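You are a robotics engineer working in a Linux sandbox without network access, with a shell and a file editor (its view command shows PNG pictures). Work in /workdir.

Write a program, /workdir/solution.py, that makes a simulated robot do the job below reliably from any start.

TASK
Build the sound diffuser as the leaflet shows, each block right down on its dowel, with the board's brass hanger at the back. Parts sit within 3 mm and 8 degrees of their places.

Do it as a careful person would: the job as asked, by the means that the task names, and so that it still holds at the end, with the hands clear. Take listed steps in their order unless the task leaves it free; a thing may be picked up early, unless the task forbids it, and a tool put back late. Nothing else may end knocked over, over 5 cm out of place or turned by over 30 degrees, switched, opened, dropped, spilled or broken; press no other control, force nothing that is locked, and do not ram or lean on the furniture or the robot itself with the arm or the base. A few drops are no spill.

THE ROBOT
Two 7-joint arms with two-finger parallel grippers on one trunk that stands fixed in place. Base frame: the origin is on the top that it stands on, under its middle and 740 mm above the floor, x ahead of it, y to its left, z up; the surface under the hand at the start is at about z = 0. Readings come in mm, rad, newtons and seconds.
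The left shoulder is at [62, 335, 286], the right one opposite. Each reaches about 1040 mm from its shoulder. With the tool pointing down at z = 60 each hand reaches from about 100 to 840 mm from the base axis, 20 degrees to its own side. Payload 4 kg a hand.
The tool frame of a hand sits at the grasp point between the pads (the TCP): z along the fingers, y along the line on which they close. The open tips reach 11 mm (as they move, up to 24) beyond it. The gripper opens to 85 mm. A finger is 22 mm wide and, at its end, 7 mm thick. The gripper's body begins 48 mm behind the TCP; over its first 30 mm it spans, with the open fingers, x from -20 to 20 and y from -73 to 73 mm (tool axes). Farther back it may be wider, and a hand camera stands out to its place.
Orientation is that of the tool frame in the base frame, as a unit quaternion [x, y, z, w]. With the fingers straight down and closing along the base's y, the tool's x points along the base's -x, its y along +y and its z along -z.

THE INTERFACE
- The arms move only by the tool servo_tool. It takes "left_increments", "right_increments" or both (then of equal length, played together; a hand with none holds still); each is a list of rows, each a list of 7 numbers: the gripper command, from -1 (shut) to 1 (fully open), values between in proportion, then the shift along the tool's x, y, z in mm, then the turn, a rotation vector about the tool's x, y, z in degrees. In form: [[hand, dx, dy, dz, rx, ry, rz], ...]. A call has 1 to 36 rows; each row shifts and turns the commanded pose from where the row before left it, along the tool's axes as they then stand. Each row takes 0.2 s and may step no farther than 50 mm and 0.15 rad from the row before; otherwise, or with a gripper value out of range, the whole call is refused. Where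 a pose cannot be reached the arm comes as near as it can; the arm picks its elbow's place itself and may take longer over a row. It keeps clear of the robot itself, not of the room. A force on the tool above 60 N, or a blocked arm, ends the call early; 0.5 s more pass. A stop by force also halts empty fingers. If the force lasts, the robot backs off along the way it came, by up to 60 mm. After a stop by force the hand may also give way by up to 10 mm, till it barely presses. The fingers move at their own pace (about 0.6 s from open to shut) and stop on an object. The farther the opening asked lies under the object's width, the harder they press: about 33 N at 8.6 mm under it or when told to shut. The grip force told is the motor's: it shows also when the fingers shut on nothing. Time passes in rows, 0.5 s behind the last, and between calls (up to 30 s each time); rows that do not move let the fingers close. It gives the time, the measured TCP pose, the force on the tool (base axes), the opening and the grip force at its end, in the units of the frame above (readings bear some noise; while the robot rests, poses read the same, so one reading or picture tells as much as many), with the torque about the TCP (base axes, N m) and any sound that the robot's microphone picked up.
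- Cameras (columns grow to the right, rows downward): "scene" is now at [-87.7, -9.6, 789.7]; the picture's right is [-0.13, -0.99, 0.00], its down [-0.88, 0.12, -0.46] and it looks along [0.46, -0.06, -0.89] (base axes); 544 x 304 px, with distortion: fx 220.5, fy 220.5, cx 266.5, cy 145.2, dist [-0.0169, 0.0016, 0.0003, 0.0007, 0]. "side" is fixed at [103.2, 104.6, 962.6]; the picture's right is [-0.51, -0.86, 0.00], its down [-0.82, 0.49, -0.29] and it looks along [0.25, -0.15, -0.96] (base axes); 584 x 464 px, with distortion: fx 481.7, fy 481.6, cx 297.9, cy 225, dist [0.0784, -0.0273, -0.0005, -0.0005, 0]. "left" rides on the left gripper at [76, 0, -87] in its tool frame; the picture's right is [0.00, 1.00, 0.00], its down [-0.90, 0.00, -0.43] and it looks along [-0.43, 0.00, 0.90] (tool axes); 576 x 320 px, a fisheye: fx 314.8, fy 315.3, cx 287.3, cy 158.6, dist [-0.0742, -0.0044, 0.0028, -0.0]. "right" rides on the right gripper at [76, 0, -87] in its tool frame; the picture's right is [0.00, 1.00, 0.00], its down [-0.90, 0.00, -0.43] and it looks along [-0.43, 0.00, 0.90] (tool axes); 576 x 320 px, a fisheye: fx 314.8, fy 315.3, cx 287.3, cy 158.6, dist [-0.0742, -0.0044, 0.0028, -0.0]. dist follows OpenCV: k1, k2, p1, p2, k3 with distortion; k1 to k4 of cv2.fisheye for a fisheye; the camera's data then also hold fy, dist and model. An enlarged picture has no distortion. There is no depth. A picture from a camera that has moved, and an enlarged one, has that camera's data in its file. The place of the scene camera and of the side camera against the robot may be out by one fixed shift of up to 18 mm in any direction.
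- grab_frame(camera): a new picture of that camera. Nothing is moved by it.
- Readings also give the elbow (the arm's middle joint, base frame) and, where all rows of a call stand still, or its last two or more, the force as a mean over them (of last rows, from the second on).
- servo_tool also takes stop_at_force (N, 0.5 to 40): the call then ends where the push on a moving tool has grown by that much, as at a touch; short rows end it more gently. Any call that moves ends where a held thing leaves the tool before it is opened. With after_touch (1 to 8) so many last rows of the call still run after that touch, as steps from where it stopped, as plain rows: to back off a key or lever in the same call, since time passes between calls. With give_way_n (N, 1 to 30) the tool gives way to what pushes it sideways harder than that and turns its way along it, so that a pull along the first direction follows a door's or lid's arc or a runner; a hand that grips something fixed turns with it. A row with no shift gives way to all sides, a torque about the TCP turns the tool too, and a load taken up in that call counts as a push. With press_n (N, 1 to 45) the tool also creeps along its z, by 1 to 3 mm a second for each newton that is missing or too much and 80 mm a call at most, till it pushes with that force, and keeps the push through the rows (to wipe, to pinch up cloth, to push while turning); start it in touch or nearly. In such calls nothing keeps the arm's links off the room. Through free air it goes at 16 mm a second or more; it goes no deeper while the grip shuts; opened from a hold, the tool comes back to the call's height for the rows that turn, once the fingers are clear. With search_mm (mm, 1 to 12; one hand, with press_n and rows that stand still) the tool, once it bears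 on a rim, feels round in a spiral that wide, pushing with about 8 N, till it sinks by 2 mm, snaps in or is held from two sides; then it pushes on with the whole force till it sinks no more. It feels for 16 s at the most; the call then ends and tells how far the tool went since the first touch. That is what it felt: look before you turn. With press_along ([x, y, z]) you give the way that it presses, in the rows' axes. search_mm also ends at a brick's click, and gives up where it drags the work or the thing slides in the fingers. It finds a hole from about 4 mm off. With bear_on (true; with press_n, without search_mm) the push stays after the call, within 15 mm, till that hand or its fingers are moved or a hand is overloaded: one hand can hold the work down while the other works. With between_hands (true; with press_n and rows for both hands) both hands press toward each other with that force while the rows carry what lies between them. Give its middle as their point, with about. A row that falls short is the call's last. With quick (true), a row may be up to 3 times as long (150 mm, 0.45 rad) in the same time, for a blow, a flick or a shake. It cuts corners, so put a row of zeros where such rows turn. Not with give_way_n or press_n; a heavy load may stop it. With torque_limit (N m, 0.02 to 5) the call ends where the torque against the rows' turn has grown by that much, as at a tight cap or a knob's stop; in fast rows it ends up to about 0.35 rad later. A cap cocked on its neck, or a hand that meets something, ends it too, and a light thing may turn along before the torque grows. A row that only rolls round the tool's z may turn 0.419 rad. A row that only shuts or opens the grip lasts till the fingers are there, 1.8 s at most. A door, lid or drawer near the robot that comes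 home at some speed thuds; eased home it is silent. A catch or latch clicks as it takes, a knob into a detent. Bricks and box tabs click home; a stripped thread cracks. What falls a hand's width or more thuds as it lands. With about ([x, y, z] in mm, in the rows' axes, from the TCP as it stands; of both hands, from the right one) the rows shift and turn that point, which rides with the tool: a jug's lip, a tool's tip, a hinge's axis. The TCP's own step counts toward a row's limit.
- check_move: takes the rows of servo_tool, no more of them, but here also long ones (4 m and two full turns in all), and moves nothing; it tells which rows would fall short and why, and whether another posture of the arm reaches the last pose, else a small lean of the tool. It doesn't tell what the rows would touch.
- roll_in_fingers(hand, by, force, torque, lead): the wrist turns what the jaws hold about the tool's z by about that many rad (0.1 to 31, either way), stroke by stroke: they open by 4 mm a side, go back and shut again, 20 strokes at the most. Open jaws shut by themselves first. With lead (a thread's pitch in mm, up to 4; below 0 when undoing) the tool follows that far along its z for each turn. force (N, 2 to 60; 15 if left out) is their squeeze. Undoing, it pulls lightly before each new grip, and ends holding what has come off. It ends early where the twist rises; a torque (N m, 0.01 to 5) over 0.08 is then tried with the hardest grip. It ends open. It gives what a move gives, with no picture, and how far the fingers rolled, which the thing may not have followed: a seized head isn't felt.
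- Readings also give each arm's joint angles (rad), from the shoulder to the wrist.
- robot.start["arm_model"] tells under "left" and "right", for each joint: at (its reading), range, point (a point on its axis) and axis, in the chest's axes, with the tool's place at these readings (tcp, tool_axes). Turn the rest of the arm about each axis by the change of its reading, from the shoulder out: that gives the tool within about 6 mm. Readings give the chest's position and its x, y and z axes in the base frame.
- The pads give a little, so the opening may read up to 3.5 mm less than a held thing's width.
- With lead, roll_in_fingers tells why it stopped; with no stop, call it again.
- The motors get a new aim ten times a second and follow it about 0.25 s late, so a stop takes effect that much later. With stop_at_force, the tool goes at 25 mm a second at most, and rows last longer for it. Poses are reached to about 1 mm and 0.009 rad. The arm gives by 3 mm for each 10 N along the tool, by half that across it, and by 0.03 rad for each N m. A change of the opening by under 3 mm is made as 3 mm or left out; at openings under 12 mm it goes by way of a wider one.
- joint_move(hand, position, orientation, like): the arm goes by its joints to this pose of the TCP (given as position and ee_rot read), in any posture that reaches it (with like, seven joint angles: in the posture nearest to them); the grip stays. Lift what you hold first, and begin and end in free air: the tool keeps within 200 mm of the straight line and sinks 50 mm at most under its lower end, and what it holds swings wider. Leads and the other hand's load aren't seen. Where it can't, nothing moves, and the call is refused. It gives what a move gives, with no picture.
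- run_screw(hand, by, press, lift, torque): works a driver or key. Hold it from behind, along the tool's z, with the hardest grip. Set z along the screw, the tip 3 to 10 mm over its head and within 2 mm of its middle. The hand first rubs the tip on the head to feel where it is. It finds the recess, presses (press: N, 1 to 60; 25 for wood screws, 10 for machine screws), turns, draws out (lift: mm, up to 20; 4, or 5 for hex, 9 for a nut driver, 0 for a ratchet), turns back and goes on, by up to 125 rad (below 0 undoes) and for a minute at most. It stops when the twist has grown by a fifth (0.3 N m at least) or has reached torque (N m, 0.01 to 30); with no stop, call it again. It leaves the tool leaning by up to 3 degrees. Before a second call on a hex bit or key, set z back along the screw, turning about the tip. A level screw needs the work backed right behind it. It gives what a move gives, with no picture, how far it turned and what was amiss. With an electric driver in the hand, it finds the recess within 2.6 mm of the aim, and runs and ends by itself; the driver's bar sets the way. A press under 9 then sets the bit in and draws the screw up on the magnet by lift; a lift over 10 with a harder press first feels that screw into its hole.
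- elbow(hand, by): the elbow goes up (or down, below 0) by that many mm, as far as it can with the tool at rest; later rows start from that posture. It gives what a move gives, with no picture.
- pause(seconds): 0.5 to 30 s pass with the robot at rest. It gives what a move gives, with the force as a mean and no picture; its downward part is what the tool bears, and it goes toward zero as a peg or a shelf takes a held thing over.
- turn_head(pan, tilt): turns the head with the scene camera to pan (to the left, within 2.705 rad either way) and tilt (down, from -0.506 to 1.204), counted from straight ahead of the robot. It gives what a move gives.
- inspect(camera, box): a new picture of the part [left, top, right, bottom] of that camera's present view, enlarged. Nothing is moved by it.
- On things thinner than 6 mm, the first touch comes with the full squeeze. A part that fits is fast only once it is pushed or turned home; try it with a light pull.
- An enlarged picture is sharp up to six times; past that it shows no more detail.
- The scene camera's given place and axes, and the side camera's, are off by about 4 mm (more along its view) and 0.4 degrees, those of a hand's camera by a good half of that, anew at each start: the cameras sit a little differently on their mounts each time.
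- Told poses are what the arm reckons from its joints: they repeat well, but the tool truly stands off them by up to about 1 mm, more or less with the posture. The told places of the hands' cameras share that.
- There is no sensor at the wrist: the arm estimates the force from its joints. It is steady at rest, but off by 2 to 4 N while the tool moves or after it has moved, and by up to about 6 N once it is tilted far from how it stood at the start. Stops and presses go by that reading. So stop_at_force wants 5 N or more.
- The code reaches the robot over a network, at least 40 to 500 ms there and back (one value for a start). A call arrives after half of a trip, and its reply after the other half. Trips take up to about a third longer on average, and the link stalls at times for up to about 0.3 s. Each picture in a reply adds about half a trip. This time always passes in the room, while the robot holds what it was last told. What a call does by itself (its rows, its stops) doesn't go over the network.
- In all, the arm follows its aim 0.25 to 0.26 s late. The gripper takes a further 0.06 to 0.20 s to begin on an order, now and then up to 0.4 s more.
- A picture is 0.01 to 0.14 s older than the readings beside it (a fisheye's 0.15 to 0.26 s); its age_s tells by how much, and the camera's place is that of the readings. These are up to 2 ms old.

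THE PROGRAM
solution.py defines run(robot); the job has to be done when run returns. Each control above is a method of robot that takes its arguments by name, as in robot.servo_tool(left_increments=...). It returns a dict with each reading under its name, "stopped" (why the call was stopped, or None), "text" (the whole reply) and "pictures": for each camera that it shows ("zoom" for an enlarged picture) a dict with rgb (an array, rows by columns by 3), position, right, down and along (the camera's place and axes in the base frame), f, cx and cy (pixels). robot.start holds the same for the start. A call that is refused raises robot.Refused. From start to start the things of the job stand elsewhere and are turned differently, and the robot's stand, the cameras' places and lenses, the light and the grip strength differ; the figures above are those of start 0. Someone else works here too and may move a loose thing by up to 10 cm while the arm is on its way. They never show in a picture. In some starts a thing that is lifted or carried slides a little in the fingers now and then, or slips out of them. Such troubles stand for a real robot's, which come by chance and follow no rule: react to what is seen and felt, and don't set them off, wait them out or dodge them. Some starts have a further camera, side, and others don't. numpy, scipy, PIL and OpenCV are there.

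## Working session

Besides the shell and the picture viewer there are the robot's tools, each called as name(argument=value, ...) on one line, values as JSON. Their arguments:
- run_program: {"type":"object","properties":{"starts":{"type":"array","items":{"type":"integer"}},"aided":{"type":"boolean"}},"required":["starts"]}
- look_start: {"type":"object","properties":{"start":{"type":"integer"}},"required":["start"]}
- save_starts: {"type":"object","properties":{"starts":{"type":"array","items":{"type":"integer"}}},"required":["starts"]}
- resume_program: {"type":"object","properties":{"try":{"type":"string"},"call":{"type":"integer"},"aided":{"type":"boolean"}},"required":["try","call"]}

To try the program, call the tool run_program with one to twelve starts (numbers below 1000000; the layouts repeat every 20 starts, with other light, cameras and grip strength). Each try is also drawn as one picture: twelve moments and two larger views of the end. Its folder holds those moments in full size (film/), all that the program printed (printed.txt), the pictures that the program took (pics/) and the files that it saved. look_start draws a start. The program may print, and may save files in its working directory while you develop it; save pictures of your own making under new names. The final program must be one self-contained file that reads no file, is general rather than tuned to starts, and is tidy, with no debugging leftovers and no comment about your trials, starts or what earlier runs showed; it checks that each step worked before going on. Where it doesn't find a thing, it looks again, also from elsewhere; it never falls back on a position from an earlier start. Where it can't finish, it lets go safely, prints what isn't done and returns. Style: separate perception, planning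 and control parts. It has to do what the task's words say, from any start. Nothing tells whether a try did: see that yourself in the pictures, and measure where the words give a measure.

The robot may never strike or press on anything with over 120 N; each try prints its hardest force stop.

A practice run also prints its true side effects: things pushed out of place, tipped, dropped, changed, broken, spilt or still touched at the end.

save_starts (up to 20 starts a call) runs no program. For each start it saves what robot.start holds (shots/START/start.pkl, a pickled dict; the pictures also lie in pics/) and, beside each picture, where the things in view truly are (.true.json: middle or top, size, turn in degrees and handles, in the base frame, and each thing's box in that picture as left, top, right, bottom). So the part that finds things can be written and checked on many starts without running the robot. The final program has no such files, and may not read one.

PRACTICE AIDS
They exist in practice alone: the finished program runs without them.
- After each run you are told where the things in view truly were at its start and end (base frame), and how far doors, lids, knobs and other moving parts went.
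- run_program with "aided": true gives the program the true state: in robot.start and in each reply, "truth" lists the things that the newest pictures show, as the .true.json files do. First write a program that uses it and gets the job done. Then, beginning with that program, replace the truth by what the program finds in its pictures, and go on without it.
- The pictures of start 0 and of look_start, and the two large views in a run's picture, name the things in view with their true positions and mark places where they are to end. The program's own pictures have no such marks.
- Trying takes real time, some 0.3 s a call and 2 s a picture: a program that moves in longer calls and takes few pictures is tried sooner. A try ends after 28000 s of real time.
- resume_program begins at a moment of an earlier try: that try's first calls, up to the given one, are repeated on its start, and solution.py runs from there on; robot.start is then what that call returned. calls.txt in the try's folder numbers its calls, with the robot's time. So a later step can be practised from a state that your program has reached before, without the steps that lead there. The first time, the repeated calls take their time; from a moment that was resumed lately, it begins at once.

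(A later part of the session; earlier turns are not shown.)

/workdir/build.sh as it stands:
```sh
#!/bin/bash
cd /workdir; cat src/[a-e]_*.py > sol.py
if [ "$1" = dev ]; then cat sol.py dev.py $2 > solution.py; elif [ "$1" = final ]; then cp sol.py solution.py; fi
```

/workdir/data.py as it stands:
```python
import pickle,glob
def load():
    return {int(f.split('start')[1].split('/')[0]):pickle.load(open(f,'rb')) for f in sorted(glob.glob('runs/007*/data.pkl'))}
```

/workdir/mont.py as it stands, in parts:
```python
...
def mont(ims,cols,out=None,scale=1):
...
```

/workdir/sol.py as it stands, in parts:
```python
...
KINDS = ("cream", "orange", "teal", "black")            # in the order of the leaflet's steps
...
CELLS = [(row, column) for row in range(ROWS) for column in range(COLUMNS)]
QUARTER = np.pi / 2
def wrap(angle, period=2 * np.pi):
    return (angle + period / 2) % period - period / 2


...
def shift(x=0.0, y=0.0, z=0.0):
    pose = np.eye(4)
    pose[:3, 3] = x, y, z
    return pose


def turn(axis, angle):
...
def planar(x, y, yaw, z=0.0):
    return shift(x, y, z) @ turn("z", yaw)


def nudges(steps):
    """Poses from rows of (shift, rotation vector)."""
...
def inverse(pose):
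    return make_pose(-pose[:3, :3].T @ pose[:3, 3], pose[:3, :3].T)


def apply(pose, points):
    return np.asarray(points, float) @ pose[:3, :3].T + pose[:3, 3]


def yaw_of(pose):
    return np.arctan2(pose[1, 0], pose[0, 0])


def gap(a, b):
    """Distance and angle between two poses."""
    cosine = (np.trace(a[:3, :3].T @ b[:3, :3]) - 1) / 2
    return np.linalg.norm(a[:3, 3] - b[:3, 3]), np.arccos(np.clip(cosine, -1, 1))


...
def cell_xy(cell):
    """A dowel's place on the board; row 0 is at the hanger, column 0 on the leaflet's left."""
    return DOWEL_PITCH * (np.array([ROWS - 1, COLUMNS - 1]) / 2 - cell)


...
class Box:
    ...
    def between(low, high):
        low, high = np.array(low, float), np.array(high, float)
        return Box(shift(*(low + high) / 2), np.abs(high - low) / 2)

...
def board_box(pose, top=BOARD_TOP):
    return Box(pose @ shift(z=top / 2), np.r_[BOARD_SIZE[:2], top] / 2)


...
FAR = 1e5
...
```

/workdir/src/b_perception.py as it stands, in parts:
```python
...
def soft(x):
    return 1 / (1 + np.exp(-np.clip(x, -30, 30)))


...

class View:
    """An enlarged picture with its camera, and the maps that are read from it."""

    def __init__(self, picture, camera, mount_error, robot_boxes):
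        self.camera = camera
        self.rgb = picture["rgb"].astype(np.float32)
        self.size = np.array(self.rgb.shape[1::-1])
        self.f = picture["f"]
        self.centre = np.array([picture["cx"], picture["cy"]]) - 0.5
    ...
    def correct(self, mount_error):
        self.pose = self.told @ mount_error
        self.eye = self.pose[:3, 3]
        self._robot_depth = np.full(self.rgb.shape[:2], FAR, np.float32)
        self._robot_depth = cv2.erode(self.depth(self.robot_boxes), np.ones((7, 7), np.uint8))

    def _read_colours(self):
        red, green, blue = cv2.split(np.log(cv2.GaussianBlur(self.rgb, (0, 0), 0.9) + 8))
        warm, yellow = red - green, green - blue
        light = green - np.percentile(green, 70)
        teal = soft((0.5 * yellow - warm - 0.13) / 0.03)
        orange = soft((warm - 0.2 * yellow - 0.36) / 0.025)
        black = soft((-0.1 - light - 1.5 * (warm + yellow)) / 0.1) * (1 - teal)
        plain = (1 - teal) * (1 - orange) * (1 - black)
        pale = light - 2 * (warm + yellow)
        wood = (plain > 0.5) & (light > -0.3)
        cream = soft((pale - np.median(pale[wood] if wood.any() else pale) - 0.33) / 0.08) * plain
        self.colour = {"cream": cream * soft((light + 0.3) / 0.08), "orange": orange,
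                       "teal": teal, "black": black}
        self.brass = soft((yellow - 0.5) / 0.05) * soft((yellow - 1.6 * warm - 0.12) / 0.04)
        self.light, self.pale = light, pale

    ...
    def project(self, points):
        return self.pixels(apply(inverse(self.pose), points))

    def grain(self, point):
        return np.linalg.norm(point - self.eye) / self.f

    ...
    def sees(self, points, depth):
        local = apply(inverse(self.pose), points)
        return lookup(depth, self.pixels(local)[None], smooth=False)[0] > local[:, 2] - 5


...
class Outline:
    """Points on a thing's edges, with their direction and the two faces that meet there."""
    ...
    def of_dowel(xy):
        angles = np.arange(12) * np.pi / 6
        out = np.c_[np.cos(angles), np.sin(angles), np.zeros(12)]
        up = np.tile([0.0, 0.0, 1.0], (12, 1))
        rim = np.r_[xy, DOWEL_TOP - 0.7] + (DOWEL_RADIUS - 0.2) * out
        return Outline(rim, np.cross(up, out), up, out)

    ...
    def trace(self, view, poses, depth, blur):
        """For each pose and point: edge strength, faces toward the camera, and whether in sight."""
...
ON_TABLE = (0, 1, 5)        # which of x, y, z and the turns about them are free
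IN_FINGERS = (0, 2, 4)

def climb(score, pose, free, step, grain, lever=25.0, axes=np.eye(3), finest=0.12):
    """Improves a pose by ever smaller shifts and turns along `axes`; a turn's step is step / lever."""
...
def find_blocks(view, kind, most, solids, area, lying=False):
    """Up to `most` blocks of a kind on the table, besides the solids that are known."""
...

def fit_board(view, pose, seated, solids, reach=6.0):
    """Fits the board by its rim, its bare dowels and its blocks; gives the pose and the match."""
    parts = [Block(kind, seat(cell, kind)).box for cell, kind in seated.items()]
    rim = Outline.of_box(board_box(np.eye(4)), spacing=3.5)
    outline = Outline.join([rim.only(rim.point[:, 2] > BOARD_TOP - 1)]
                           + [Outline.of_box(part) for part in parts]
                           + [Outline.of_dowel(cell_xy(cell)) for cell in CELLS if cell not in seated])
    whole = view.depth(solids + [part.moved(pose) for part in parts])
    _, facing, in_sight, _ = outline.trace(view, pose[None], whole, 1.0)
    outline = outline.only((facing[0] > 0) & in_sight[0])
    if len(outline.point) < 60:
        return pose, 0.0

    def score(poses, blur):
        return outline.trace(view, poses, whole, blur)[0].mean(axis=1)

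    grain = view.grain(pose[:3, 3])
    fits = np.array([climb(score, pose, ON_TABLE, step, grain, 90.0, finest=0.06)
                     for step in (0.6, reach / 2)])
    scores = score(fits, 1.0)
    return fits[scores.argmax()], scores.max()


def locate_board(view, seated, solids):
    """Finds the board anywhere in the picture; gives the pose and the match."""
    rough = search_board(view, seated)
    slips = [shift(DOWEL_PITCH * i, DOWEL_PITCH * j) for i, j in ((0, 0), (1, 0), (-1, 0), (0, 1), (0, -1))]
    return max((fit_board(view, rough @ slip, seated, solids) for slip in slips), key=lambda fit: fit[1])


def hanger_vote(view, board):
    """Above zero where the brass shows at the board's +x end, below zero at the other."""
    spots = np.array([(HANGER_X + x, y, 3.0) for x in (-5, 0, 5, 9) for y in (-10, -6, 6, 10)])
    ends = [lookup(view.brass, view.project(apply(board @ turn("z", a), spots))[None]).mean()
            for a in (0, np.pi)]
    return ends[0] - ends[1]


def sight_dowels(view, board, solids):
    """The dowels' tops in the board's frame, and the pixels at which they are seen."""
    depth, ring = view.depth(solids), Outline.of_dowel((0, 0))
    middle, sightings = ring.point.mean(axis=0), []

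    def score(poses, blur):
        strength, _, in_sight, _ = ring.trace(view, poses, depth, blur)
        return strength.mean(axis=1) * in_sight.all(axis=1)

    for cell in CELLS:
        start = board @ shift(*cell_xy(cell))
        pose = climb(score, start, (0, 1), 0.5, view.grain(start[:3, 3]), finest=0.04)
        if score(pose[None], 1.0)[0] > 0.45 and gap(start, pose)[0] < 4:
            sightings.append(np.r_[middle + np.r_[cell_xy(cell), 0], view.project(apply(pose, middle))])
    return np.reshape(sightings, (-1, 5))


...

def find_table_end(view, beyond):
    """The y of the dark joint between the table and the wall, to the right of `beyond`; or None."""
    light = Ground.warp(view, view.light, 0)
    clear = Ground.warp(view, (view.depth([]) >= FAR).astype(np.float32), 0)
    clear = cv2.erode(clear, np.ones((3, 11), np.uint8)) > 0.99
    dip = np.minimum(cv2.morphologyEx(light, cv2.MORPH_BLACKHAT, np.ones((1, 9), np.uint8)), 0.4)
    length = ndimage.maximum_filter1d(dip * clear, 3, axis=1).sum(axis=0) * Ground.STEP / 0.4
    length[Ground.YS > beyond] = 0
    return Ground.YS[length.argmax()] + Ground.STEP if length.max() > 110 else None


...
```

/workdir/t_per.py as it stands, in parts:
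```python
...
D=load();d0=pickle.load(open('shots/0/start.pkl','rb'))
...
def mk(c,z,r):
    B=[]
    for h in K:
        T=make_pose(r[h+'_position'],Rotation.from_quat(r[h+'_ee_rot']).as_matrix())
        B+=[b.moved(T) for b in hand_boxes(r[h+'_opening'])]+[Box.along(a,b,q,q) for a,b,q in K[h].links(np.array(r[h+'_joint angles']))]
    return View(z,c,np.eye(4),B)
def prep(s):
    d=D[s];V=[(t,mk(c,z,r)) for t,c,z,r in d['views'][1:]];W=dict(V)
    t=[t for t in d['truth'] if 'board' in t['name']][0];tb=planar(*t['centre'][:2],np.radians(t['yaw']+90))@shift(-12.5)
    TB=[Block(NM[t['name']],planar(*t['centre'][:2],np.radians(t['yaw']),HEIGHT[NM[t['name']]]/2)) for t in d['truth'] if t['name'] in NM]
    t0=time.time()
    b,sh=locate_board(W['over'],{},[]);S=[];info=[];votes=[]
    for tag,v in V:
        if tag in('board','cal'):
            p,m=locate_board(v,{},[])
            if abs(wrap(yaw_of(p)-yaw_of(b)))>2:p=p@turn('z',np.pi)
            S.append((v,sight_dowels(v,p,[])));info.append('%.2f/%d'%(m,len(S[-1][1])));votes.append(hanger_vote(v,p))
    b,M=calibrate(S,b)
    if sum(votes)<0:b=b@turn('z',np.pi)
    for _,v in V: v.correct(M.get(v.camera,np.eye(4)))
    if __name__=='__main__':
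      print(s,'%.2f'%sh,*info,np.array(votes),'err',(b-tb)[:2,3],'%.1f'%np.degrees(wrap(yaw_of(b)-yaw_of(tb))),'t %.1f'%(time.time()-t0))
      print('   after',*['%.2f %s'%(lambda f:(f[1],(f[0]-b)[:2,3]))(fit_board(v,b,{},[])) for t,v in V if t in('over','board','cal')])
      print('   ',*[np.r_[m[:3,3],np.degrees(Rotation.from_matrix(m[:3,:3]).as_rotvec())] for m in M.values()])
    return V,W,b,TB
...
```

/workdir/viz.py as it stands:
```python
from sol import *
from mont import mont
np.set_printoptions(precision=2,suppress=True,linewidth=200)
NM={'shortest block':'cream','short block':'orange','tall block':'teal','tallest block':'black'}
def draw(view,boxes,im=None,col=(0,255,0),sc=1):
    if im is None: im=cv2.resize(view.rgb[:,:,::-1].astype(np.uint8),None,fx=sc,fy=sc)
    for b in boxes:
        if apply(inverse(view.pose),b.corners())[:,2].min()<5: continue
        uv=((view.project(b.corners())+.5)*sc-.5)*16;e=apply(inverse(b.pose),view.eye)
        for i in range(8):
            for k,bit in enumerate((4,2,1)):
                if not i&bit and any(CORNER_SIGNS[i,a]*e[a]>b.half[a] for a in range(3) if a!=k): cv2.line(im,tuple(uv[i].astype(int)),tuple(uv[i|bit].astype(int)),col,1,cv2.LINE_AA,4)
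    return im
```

```bash
cd /workdir && python - <<'E'
s=open('src/b_perception.py').read()
a=s.index('def sight_dowels');b=s.index('def find_table_end')
s=s[:a]+'''def sight_dowels(view, board):
    """The dowels' tops in the board's frame, and the slopes of the rays on which they are seen."""
    depth, ring = view.depth([]), Outline.of_dowel((0, 0))
    middle, sightings = ring.point.mean(axis=0), []

    def score(poses, blur):
        strength, _, in_sight, _ = ring.trace(view, poses, depth, blur)
        return strength.mean(axis=1) * in_sight.all(axis=1)

    for cell in CELLS:
        start = board @ shift(*cell_xy(cell))
        pose = climb(score, start, (0, 1), 0.5, view.grain(start[:3, 3]), finest=0.04)
        if score(pose[None], 1.0)[0] > 0.5 and gap(start, pose)[0] < 3:
            slope = (view.project(apply(pose, middle)) - view.centre) / view.f
            sightings.append(np.r_[middle + np.r_[cell_xy(cell), 0], slope])
    return np.reshape(sightings, (-1, 5))


class Calibration:
    """How the cameras truly sit on their mounts, worked out from pictures of the bare board."""

    SPREAD = {"scene": [12.0] * 3 + [0.007] * 3,
              "left": [2.5, 2.5, 4.0] + [0.004] * 3, "right": [2.5, 2.5, 4.0] + [0.004] * 3}
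    POSTURE_SPREAD = [0.35] * 3 + [0.0008] * 3

    def __init__(self):
        self.mounts = {camera: np.eye(4) for camera in self.SPREAD}
        self.pictures = []

    def add(self, view, rough):
        """Takes in a picture with the board's pose as it appears there; gives the true pose."""
        board = rough
        for _ in range(2):
            picture = (view.camera, view.told, view.f, sight_dowels(view, board))
            board = self._solve(self.pictures + [picture], planar(*rough[:2, 3], yaw_of(rough)))
            view.correct(self.mounts[view.camera])
        self.pictures.append(picture)
        return board

    def _solve(self, pictures, guess):
        def unpack(x):
            parts = x[3:].reshape(-1, 6)
            mounts = dict(zip(self.SPREAD, nudges(parts[:3] * list(self.SPREAD.values()))))
            return guess @ planar(x[0], x[1], x[2] / 100), mounts, nudges(parts[3:] * self.POSTURE_SPREAD)

        def misfit(x):
            board, mounts, errors = unpack(x)
            rows = [x[3:], x[:3] / 100]
            for (camera, told, f, seen), error in zip(pictures, errors):
                local = apply(inverse(told @ mounts[camera] @ error) @ board, seen[:, :3])
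                off = (local[:, :2] / local[:, 2:] - seen[:, 3:]).ravel() * f / 0.5
                rows.append(off / (1 + off ** 2 / 4) ** 0.25)
            return np.concatenate(rows)

        board, self.mounts, _ = unpack(least_squares(misfit, np.zeros(3 + 6 * (3 + len(pictures)))).x)
        return board


'''+s[b:]
s=s.replace('def fit_board(view, pose, seated, solids, reach=6.0):','def fit_board(view, pose, seated, solids, free=ON_TABLE):')
s=s.replace('''climb(score, pose, ON_TABLE, step, grain, 90.0, finest=0.06)
                     for step in (0.6, reach / 2)])''','''climb(score, pose, free, step, grain, 90.0, finest=0.06) for step in (0.6, 3.0)])''')
s=s.replace('def locate_board(view, seated, solids):','def locate_board(view, seated, solids, free=ON_TABLE):')
s=s.replace("    return max((fit_board(view, rough @ slip, seated, solids) for slip in slips), key=lambda fit: fit[1])","    fits = [fit_board(view, rough @ slip, seated, solids, free) for slip in slips]\n    return max(fits, key=lambda fit: fit[1])")
s=s.replace("IN_FINGERS = (0, 2, 4)","LEVEL = (0, 1, 2, 5)\nIN_FINGERS = (0, 2, 4)")
open('src/b_perception.py','w').write(s)
s=open('t_per.py').read()
a=s.index("    b,sh=locate_board");b=s.index("    if sum(votes)")
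s=s[:a]+'''    b,sh=locate_board(W['over'],{},[],LEVEL);C=Calibration();info=[];votes=[];seen=set()
    for tag,v in V:
        if tag in('board','cal'):
            v.correct(C.mounts[v.camera])
            p,m=locate_board(v,{},[],LEVEL) if v.camera not in seen else fit_board(v,b,{},[],LEVEL)
            seen.add(v.camera)
            if abs(wrap(yaw_of(p)-yaw_of(b)))>2:p=p@turn('z',np.pi)
            g=gap(p,b)[0];b=C.add(v,p);info.append('%.2f/%d/%.0f'%(m,len(C.pictures[-1][3]),g));votes.append(hanger_vote(v,b))
    M=C.mounts
'''+s[b:]
open('t_per.py','w').write(s)
E
./build.sh; python t_per.py
```

```text
18 0.83 0.84/20/1 0.79/20/20 0.77/20/3 0.80/20/1 0.79/20/2 0.82/19/1 0.82/20/1 [-0.7  -0.75 -1.   -1.   -1.   -1.   -1.  ] err [-0.29  0.13] -0.1 t 4.3
   after 0.83 [ 0.6  -0.33] 0.84 [0.27 0.  ] 0.79 [0.   0.13] 0.77 [0.  0.6] 0.80 [0.45 0.  ] 0.80 [-0.34  0.  ] 0.81 [0. 0.] 0.81 [-0.47  0.  ]
    [ -0.79  16.05 -10.05  -0.11  -0.1    0.1 ] [1.36 2.19 1.1  0.26 0.03 0.03] [-0.77  1.39 -0.67  0.15 -0.06 -0.06]
     obctotcbobctobcbotct wall [-440, -440]
20 0.82 0.84/20/2 0.79/20/21 0.78/20/2 0.78/20/1 0.80/20/1 0.81/20/1 0.82/20/1 [0.75 0.75 1.   1.   1.   1.   1.  ] err [ 0.11 -0.43] 0.4 t 4.6
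   after 0.81 [0.48 0.  ] 0.84 [0.15 0.15] 0.79 [ 0.   -0.12] 0.78 [0.15 0.28] 0.78 [ 0.12 -0.45] 0.80 [-0.28  0.21] 0.81 [0.27 0.27] 0.81 [-0.33  0.  ]
    [  3.24  10.86 -11.2   -0.19  -0.04   0.04] [ 1.03  0.22  6.85  0.02  0.02 -0.05] [ 0.43  1.36 -0.74  0.01  0.04  0.07]
     obctotcbobctobcbotct wall [-450, -450]
22 0.82 0.83/20/5 0.81/20/9 0.82/19/2 0.82/20/1 [-0.75 -1.   -1.   -1.  ] err [-0.93 -0.27] -0.6 t 2.6
   after 0.82 [0.34 0.28] 0.83 [ 0.15 -0.15] 0.82 [-0.15  0.  ] 0.82 [-0.15  0.28] 0.82 [0.13 0.  ]
    [ 2.73  6.6  -7.05 -0.19  0.03 -0.23] [ 0.  0.  0. -0.  0. -0.] [ 0.71  1.5  -2.3   0.22 -0.14  0.02]
     obctotcbobctobcbotct wall [None, None]
25 0.83 0.84/20/2 0.81/20/9 0.77/20/3 0.80/20/1 0.80/20/4 0.82/20/2 0.82/20/1 [1.   1.   0.75 1.   0.76 1.   1.  ] err [-0.56  0.49] -0.2 t 4.8
   after 0.83 [ 0.28 -0.13] 0.84 [ 0.27 -0.12] 0.81 [0.45 0.  ] 0.77 [0.   0.15] 0.80 [ 0.33 -0.12] 0.80 [-0.58  0.12] 0.81 [-0.33  0.12] 0.82 [-0.34  0.13]
    [-0.16 12.97  7.34 -0.22 -0.05  0.12] [-1.18  1.88  1.07  0.27 -0.02 -0.13] [ 0.23 -0.81 -3.15  0.24 -0.02  0.1 ]
     obctotcbobctobcbotct wall [-453, -453]
26 0.83 0.84/20/1 0.82/20/16 0.78/20/3 0.81/20/1 0.79/20/3 0.78/19/2 0.79/20/2 [-0.75 -0.76 -1.   -1.   -1.   -1.   -1.  ] err [-0.92  0.28] -0.4 t 4.7
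   after 0.83 [ 0.34 -0.15] 0.84 [0.13 0.15] 0.82 [ 0.49 -0.13] 0.78 [0.27 0.27] 0.81 [ 0.48 -0.48] 0.78 [-0.6   0.15] 0.78 [-0.45  0.27] 0.79 [-0.27  0.87]
    [ -1.07   8.26 -13.31  -0.    -0.23  -0.38] [-1.94  1.43  3.55  0.41 -0.01  0.1 ] [ 0.03  2.1  -2.64  0.11 -0.14  0.02]
     obctotcbobctobcbotct wall [-430, -421]
28 0.84 0.85/20/0 0.82/20/16 0.79/19/3 0.80/20/0 0.77/20/2 0.77/20/1 0.79/20/1 [1.   0.96 0.99 0.75 1.   0.75 1.  ] err [-0.36  1.32] 0.1 t 4.2
   after 0.84 [0.27 0.  ] 0.85 [0.12 0.  ] 0.82 [-0.12 -0.48] 0.78 [0.   0.12] 0.80 [-0.27 -0.45] 0.77 [0.   0.62] 0.77 [0.12 0.27] 0.79 [0.27 0.45]
    [-14.27   2.75   0.83   0.17   0.07  -0.43] [ 1.15  0.59 -2.18 -0.02 -0.05  0.16] [ 1.01  2.54  0.39  0.1   0.04 -0.12]
     obctotcbobctobcbotct wall [-446, -443]
3 0.82 0.84/20/1 0.79/20/16 0.76/20/4 0.79/20/0 0.78/20/4 0.81/19/2 0.81/20/2 [-0.75 -0.75 -1.   -1.   -1.   -1.   -1.  ] err [-0.68 -0.48] 0.1 t 4.4
   after 0.82 [ 0.6  -0.15] 0.84 [0.27 0.  ] 0.78 [ 0.   -0.48] 0.75 [-0.28 -0.15] 0.79 [-0.48 -0.6 ] 0.79 [-0.28  0.74] 0.80 [0.   0.59] 0.81 [0.47 0.49]
    [-13.25   7.03   2.23  -0.07   0.19  -0.14] [-1.23 -1.43 -1.05  0.28 -0.01 -0.18] [ 2.7   0.47 -0.45  0.51 -0.12  0.07]
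     obctotcbobctobcbotct wall [-443, -440]
30 0.83 0.84/20/5 0.81/20/19 0.80/20/3 0.82/20/1 [0.75 1.   1.   1.  ] err [-0.76  0.18] -0.4 t 2.6
   after 0.83 [0.13 0.  ] 0.85 [ 0.15 -0.12] 0.81 [-0.13 -0.13] 0.80 [-0.15  0.13] 0.82 [ 0.   -0.13]
    [ -6.19   8.75 -10.2   -0.07  -0.27   0.03] [-0. -0.  0.  0. -0. -0.] [-2.62  0.91 -5.88  0.11 -0.13  0.02]
     None wall [None, None]
31 0.83 0.84/20/1 0.80/20/18 0.74/20/1 0.77/20/1 0.79/20/1 0.78/19/1 0.79/20/1 [0.75 0.75 1.   1.   1.   1.   1.  ] err [0.8  0.81] -0.2 t 4.0
   after 0.83 [0.33 0.  ] 0.84 [0.12 0.15] 0.79 [0.   0.12] 0.76 [-0.12  0.12] 0.77 [0.15 0.28] 0.78 [ 0.15 -0.12] 0.78 [-0.13  0.  ] 0.79 [0.12 0.15]
    [15.87 -0.06  2.07  0.02  0.09 -0.22] [0.32 0.62 5.17 0.34 0.22 0.14] [ 0.59  0.37 -1.45 -0.11 -0.02  0.04]
     obctotcbobctobcbotct wall [-431, -434]
36 0.82 0.84/20/1 0.80/20/14 0.76/20/7 0.80/19/0 0.80/20/5 0.81/20/2 0.80/20/1 [0.75 0.75 1.   1.   0.75 1.   1.  ] err [-0.69  0.09] -0.3 t 4.5
   after 0.82 [ 0.  -0.6] 0.84 [ 0.15 -0.12] 0.80 [ 0.6  -0.33] 0.77 [ 0.28 -0.15] 0.80 [ 0.15 -1.03] 0.80 [-0.13  0.87] 0.80 [-0.49  0.47] 0.80 [-0.43  0.13]
    [-0.8  11.75  2.83  0.09 -0.31 -0.51] [-5.21 -0.59  2.87  0.37 -0.   -0.23] [-0.48  2.54 -3.9  -0.01 -0.31  0.37]
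     obctotcbobctobcbotct wall [-439, -439]
```

```bash
cd /workdir && cat > t_blk.py <<'E'
from t_per import *
P=pickle.load(open('/tmp/prep.pkl','rb'));ims=[];out={}
def err(b,TB):
    c=[t for t in TB if t.kind==b.kind and np.linalg.norm(t.xy-b.xy)<25]
    return '%.1f/%.0f'%(np.linalg.norm(c[0].xy-b.xy),abs(np.degrees(wrap(yaw_of(c[0].pose)-yaw_of(b.pose),QUARTER)))) if c else '?'
if __name__=='__main__':
 for s in D:
    b,TB,M=P[s];W={}
    for t,c,z,r in D[s]['views']:
        if t in('over','L','R'): W[t]=mk(c,z,r);W[t].correct(M[c])
    t0=time.time();area=Box.between([20,b[1,3]-440,-10],[535,b[1,3]+400,200]);found=[]
    for k in KINDS[::-1]:
        found+=find_blocks(W['over'],k,5,[board_box(b)]+[f.box for f in found],area)
    print(s,len(found),'t %.1f'%(time.time()-t0),'missed',[(t.kind,t.xy) for t in TB if err(t,found)=='?'])
    print('    ',*['%s %.2f %s'%(f.kind[0],f.match,err(f,TB)) for f in found],sep=' |')
    ims.append(draw(W['over'],[f.box for f in found],sc=1));out[s]=found
 mont(ims,3,'v/blk.png');pickle.dump(out,open('/tmp/found.pkl','wb'))
E
python t_blk.py
```

```text
18 20 t 1.1 missed []
     |b 0.74 1.3/1 |b 0.66 0.7/4 |b 0.63 0.5/3 |b 0.61 ? |b 0.54 1.3/1 |t 0.83 0.9/3 |t 0.82 ? |t 0.78 0.4/1 |t 0.76 ? |t 0.76 0.9/0 |o 0.79 1.7/2 |o 0.77 1.5/2 |o 0.77 1.2/1 |o 0.74 ? |o 0.72 0.4/2 |c 0.67 1.2/1 |c 0.67 ? |c 0.66 0.3/1 |c 0.65 0.7/2 |c 0.64 0.5/1
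20 20 t 1.1 missed []
     |b 0.76 2.1/2 |b 0.75 0.6/1 |b 0.73 1.7/2 |b 0.70 ? |b 0.52 1.4/1 |t 0.81 1.3/0 |t 0.77 ? |t 0.77 0.8/1 |t 0.76 ? |t 0.73 0.7/5 |o 0.73 0.7/1 |o 0.72 1.1/1 |o 0.71 0.5/1 |o 0.69 1.6/2 |o 0.67 ? |c 0.72 0.3/2 |c 0.69 0.9/1 |c 0.65 ? |c 0.64 1.8/2 |c 0.59 1.0/3
22 16 t 1.1 missed [('cream', array([ 144., -293.])), ('cream', array([ 226., -455.]))]
     |b 0.78 1.5/2 |b 0.74 2.4/4 |b 0.71 1.0/4 |b 0.62 1.9/3 |b 0.59 ? |t 0.77 0.6/2 |t 0.71 ? |t 0.70 ? |t 0.66 1.3/5 |t 0.64 0.1/1 |o 0.72 1.3/1 |o 0.71 1.0/2 |o 0.71 2.3/4 |o 0.68 0.4/2 |c 0.70 0.2/0 |c 0.64 1.5/5
25 19 t 1.1 missed []
     |b 0.65 0.4/2 |b 0.57 2.1/2 |b 0.54 0.4/1 |b 0.49 ? |b 0.48 0.9/2 |t 0.81 0.7/0 |t 0.80 0.9/2 |t 0.79 ? |t 0.78 0.5/0 |t 0.72 ? |o 0.74 0.5/3 |o 0.74 0.3/1 |o 0.72 0.5/1 |o 0.68 ? |o 0.67 0.8/0 |c 0.76 1.4/0 |c 0.75 0.6/1 |c 0.69 0.7/4 |c 0.65 1.6/3
26 19 t 1.1 missed []
     |b 0.70 1.3/3 |b 0.64 1.2/2 |b 0.64 ? |b 0.63 2.6/6 |b 0.48 1.2/3 |t 0.82 0.4/1 |t 0.79 0.5/1 |t 0.74 ? |t 0.69 0.7/2 |t 0.67 ? |o 0.71 ? |o 0.71 0.6/1 |o 0.71 0.8/4 |o 0.70 0.5/3 |o 0.67 0.7/5 |c 0.69 0.4/3 |c 0.68 0.6/2 |c 0.63 2.3/0 |c 0.62 1.8/1
28 20 t 1.1 missed []
     |b 0.78 2.3/0 |b 0.68 1.3/3 |b 0.62 2.4/2 |b 0.61 ? |b 0.56 2.7/3 |t 0.82 0.8/1 |t 0.79 ? |t 0.79 0.7/0 |t 0.79 0.5/2 |t 0.75 ? |o 0.80 0.7/2 |o 0.74 0.6/0 |o 0.72 ? |o 0.68 0.5/2 |o 0.67 0.5/4 |c 0.76 2.1/1 |c 0.69 0.1/3 |c 0.67 1.8/0 |c 0.67 1.6/3 |c 0.66 ?
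3 19 t 1.1 missed []
     |b 0.71 0.7/6 |b 0.66 1.4/5 |b 0.61 0.4/2 |b 0.60 1.2/2 |b 0.56 ? |t 0.84 0.5/2 |t 0.82 0.6/1 |t 0.81 0.5/1 |t 0.78 ? |t 0.74 ? |o 0.74 1.2/2 |o 0.72 0.4/1 |o 0.70 1.2/4 |o 0.68 ? |o 0.67 1.0/1 |c 0.69 0.6/3 |c 0.67 0.7/5 |c 0.66 1.6/0 |c 0.65 0.8/1
30 13 t 0.9 missed [('cream', array([ 138., -405.])), ('orange', array([ 299., -578.])), ('cream', array([ 104., -492.]))]
     |b 0.74 0.8/2 |b 0.53 1.2/4 |b 0.51 2.0/2 |b 0.48 3.4/16 |t 0.82 0.7/2 |t 0.78 1.2/2 |t 0.62 1.2/4 |t 0.56 ? |o 0.78 1.7/1 |o 0.73 1.1/2 |o 0.41 17.8/44 |c 0.70 1.0/4 |c 0.65 1.5/1
31 19 t 1.1 missed []
     |b 0.73 1.4/0 |b 0.71 0.3/0 |b 0.69 1.1/3 |b 0.59 0.8/2 |b 0.52 ? |t 0.80 2.3/1 |t 0.75 2.6/1 |t 0.70 0.5/2 |t 0.67 ? |t 0.66 ? |o 0.77 0.8/1 |o 0.76 0.4/0 |o 0.75 ? |o 0.72 0.5/2 |o 0.72 1.5/2 |c 0.74 1.5/2 |c 0.74 2.1/4 |c 0.72 1.7/1 |c 0.66 0.6/2
36 20 t 1.1 missed []
     |b 0.76 1.3/1 |b 0.73 1.3/4 |b 0.66 1.1/2 |b 0.59 ? |b 0.57 2.9/1 |t 0.79 2.1/2 |t 0.78 0.9/1 |t 0.76 ? |t 0.75 0.3/2 |t 0.66 ? |o 0.74 1.2/0 |o 0.71 0.7/1 |o 0.70 ? |o 0.68 0.8/1 |o 0.67 1.1/1 |c 0.69 2.0/2 |c 0.68 2.3/0 |c 0.67 1.1/1 |c 0.64 ? |c 0.59 1.1/2
```

View /workdir/v/blk.png

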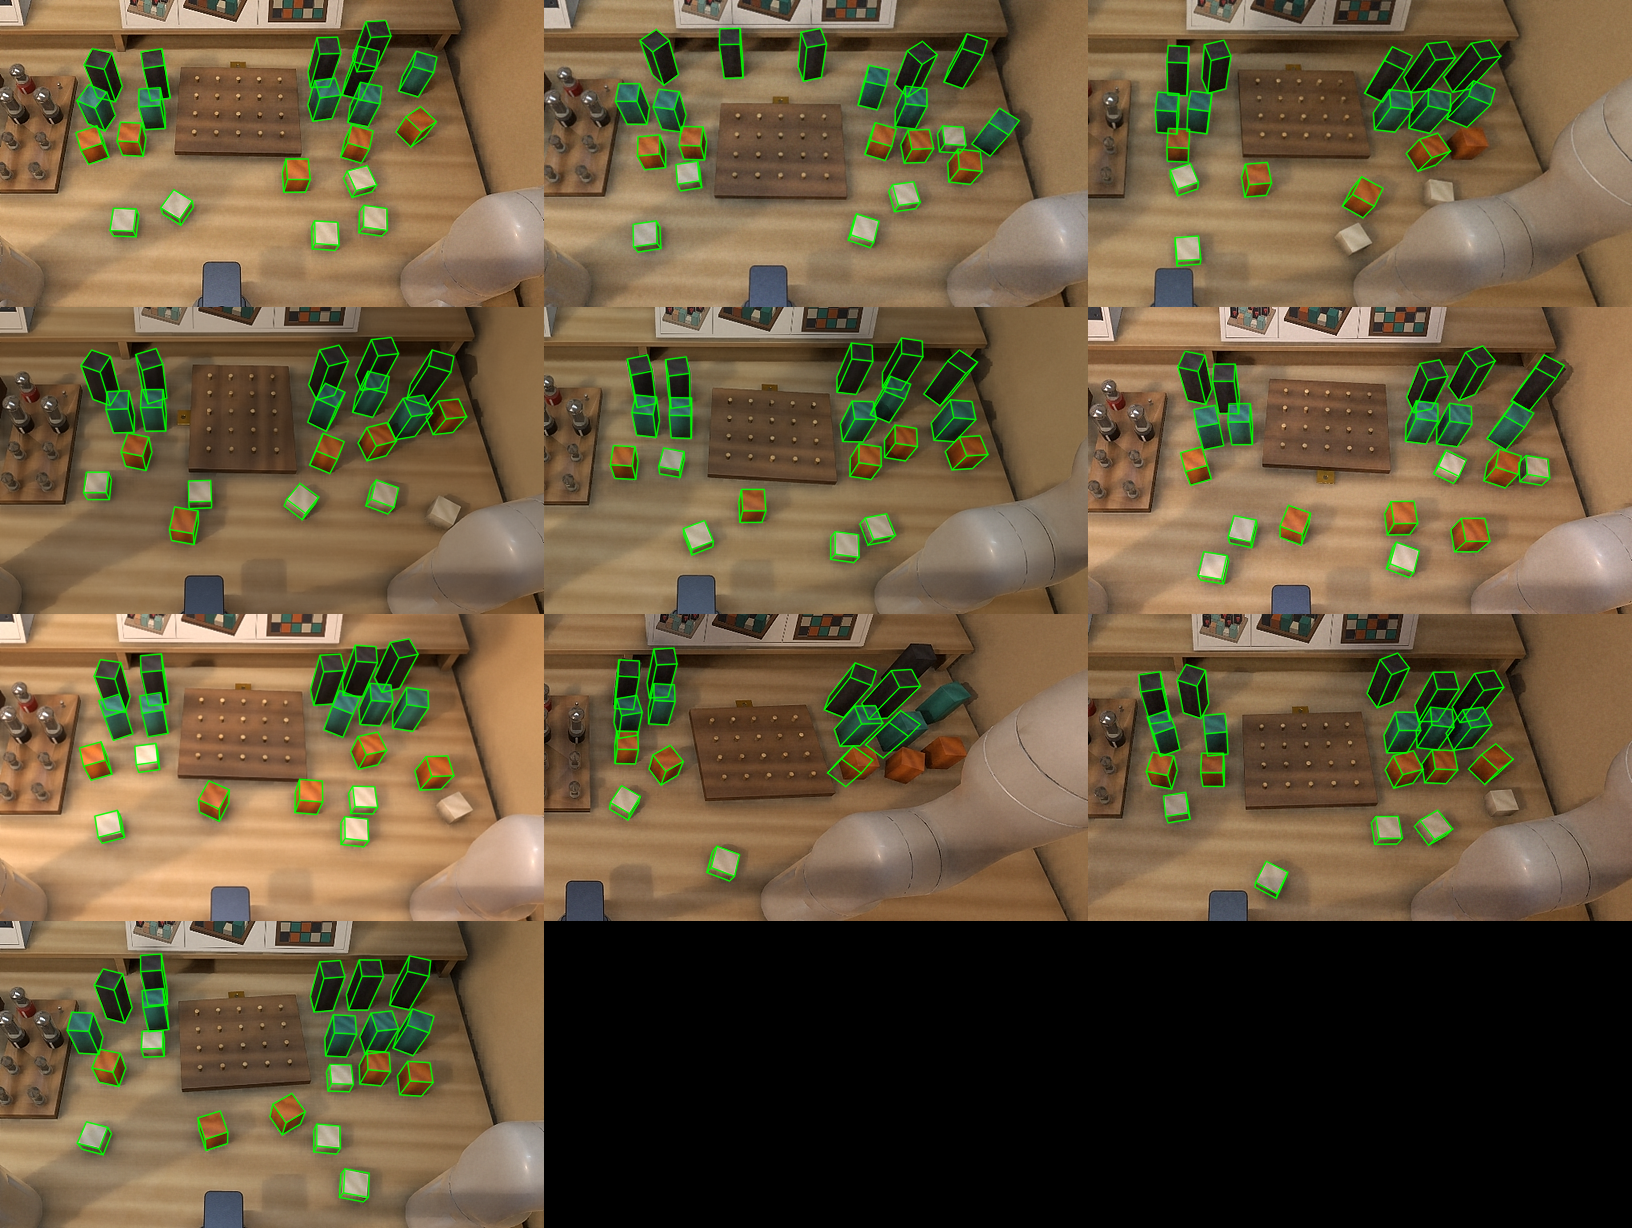

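```bash
cd /workdir && python - <<'E'
s=open('src/b_perception.py').read()
s=s.replace('''        wood = (plain > 0.5) & (light > -0.3)
        cream = soft((pale - np.median(pale[wood] if wood.any() else pale) - 0.33) / 0.08) * plain
        self.colour = {"cream": cream * soft((light + 0.3) / 0.08), "orange": orange,
                       "teal": teal, "black": black}
''','''        wood = plain * soft((light + 0.55) / 0.05)
        reach = 35 * self.f / self.told[2, 3]
        cream = np.zeros_like(wood)
        for _ in range(3):
            cream = soft((pale - local_mean(pale, wood * (1 - cream), reach) - 0.36) / 0.06)
        self.colour = {"cream": cream * wood, "orange": orange, "teal": teal, "black": black}
''')
s=s.replace('''class View:''','''def local_mean(image, weight, reach):
    small = cv2.resize(np.dstack([image * weight, weight]), None, fx=0.125, fy=0.125,
                       interpolation=cv2.INTER_AREA)
    total, share = cv2.split(cv2.GaussianBlur(small, (0, 0), reach / 8))
    return cv2.resize(total / (share + 1e-9), image.shape[::-1])


class View:''')
open('src/b_perception.py','w').write(s)
E
sed -i 's/Box.along(a,b,q,q)/Box.along(a,b,.75*q,.75*q)/' t_per.py; ./build.sh; python t_blk.py | grep missed; cat > t_cm.py <<'E'
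from t_per import *
ims=[]
def cm(v):
    c=v.colour;o=c['cream'][...,None]*[255,255,255]+c['orange'][...,None]*[0,128,255]+c['teal'][...,None]*[160,200,0]+c['black'][...,None]*[160,0,120]
    return np.clip(o,0,255).astype(np.uint8)
if __name__=='__main__':
  for s in D:
    for t,c,z,r in [x for x in D[s]['views'] if x[0]=='block'][::3]:
        v=mk(c,z,r);ims+=[z['rgb'][:,:,::-1].copy(),cm(v)]
  mont(ims,8,'v/cm.png',.4)
E
python t_cm.py
```

```text
18 20 t 1.3 missed []
20 20 t 1.2 missed []
22 18 t 1.2 missed [('cream', array([ 226., -455.]))]
25 20 t 1.3 missed []
26 19 t 1.3 missed []
28 20 t 1.2 missed []
3 20 t 1.2 missed []
30 14 t 1.1 missed [('cream', array([ 138., -405.])), ('orange', array([ 299., -578.])), ('cream', array([ 104., -492.]))]
31 19 t 1.3 missed []
36 20 t 1.3 missed []
```

View /workdir/v/cm.png

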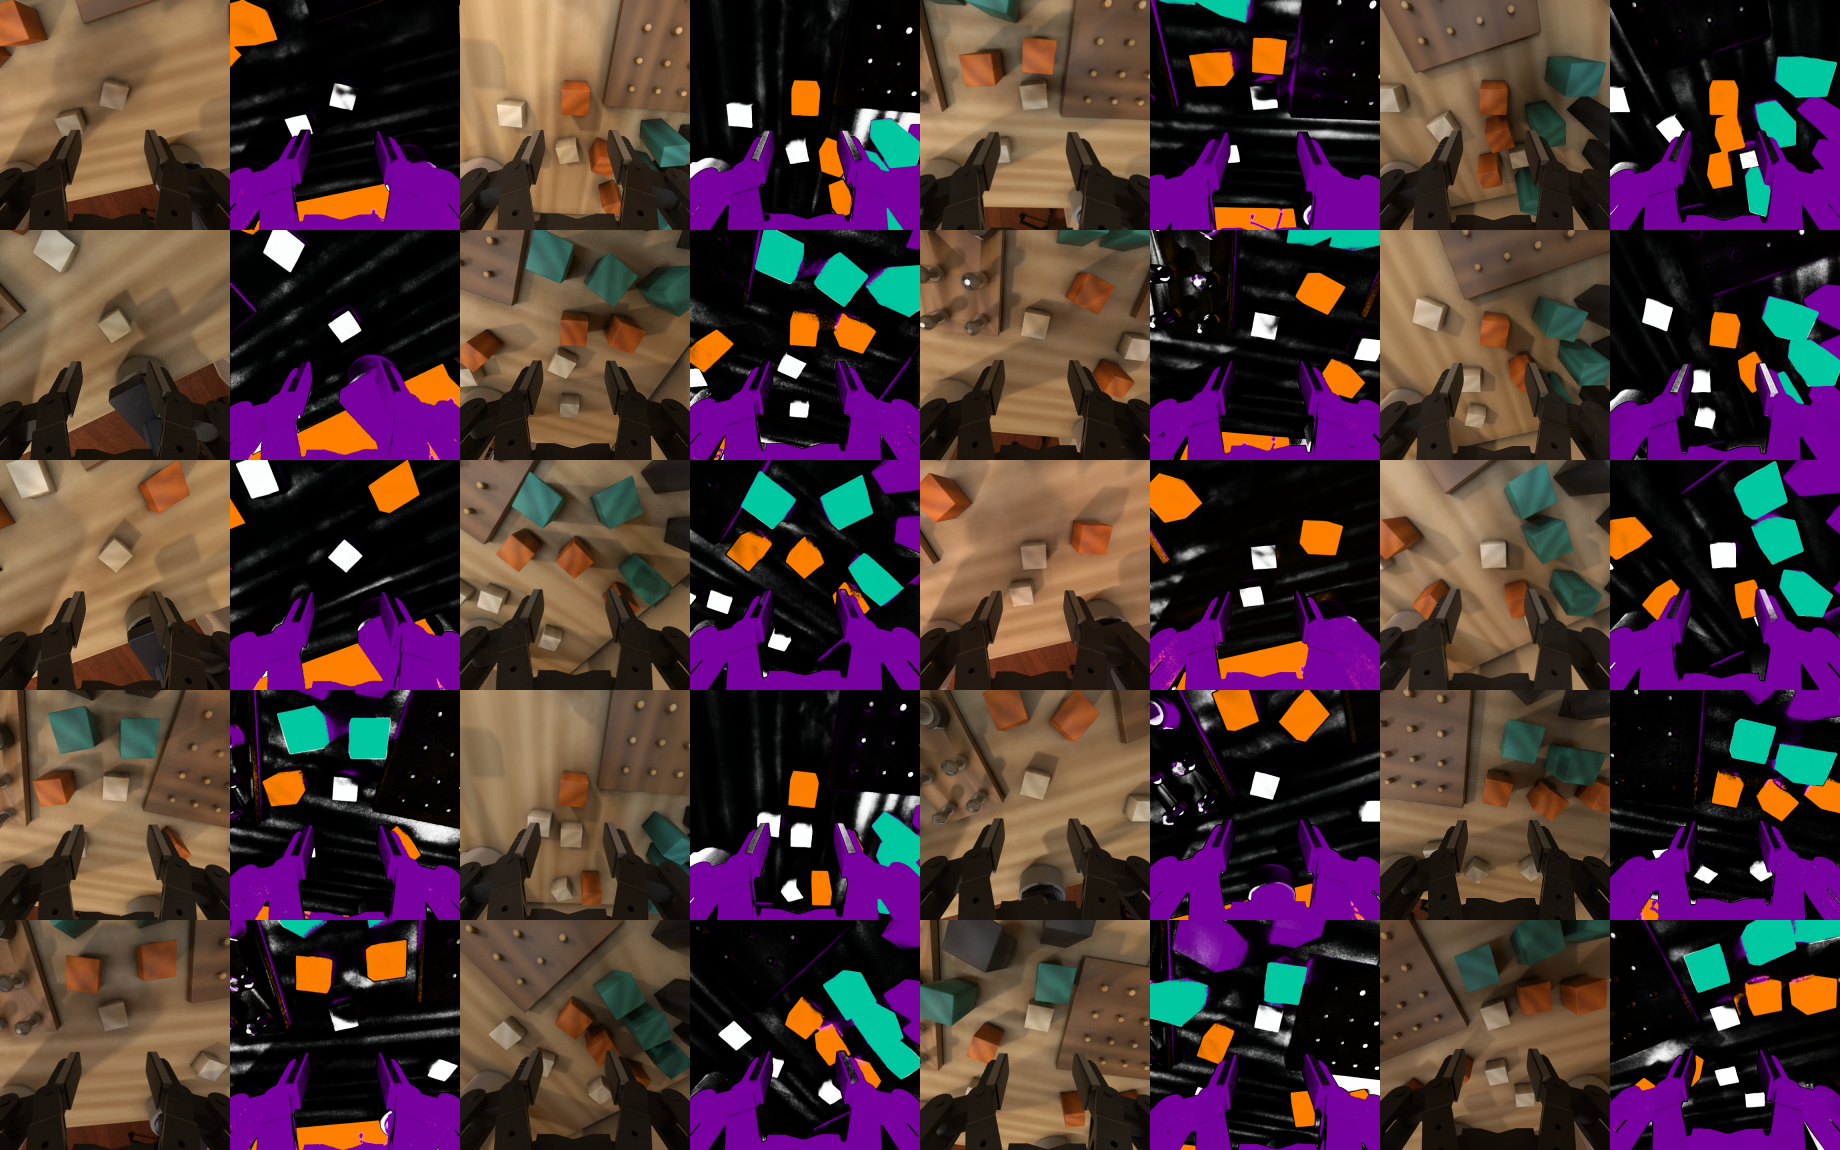

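```bash
cd /workdir && cat > t_lda.py <<'E'
from t_per import *
from scipy.optimize import minimize
P=pickle.load(open('/tmp/prep.pkl','rb'));F=pickle.load(open('/tmp/found.pkl','rb'))
X=[];Y=[];rng=np.random.default_rng(0)
for s in D:
  if len(F[s])<20: continue
  b,TB,M=P[s]
  for t,c,z,r in D[s]['views']:
    if t not in('block','over'): continue
    v=mk(c,z,r);v.correct(M[c])
    red,green,blue=cv2.split(np.log(cv2.GaussianBlur(v.rgb,(0,0),0.9)+8))
    plain=(1-v.colour['teal'])*(1-v.colour['orange'])*(1-v.colour['black'])
    wood=plain*soft((v.light+.55)/.05)*(1-v.colour['cream'])
    fe=[v.light,red-green,green-blue];R=35*v.f/v.told[2,3]
    fe=np.dstack([f-local_mean(f,wood,R) for f in fe]+[f-np.median(f[wood>.5]) for f in fe])
    dep=v.depth([f.box for f in F[s]]+[board_box(b)])
    for f in F[s]:
        if f.kind=='cream':
            p=apply(f.pose,np.c_[rng.uniform(-14,14,(40,2)),np.full(40,15)]);p=p[v.sees(p,dep)]
            if len(p): u=v.project(p).round().astype(int);X.append(fe[u[:,1],u[:,0]]);Y+=[1]*len(p)
    p=np.c_[rng.uniform(80,500,1500),rng.uniform(-400,260,1500)+b[1,3],np.zeros(1500)];p=p[v.sees(p,cv2.erode(np.where(dep<FAR,0,dep),np.ones((7,7))))]
    u=v.project(p).round().astype(int);X.append(fe[u[:,1],u[:,0]]);Y+=[0]*len(p)
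X=np.vstack(X);Y=np.array(Y);print(Y.sum(),len(Y))
for cols in([0,1,2],[3,4,5],[0,1,2,3,4,5]):
    A=np.c_[X[:,cols],np.ones(len(X))];w=np.where(Y,1/Y.sum(),1/(1-Y).sum())
    r=minimize(lambda k:(w*np.logaddexp(0,-(2*Y-1)*(A@k))).sum(),np.zeros(A.shape[1]));sc=A@r.x
    print(r.x,r.fun,(sc[Y==1]<0).mean(),(sc[Y==0]>0).mean())
sc=X[:,0]-2*X[:,1]-2*X[:,2]-.36;print((sc[Y==1]<0).mean(),(sc[Y==0]>0).mean())
E
python t_lda.py
```

```text
2729 14657
[ 17.97  60.13 -77.03  -5.53] 0.13623474516517295 0.02748259435690729 0.010982562038900067
[  6.35  10.14 -42.97  -3.87] 0.3109826621834254 0.08134847929644558 0.03085177733065057
[ 28.07  84.69 -73.53  -8.02 -18.76  -7.04  -6.17] 0.12078903821472804 0.024551117625503847 0.014336016096579477
0.017955294979846097 0.04284037558685446
```

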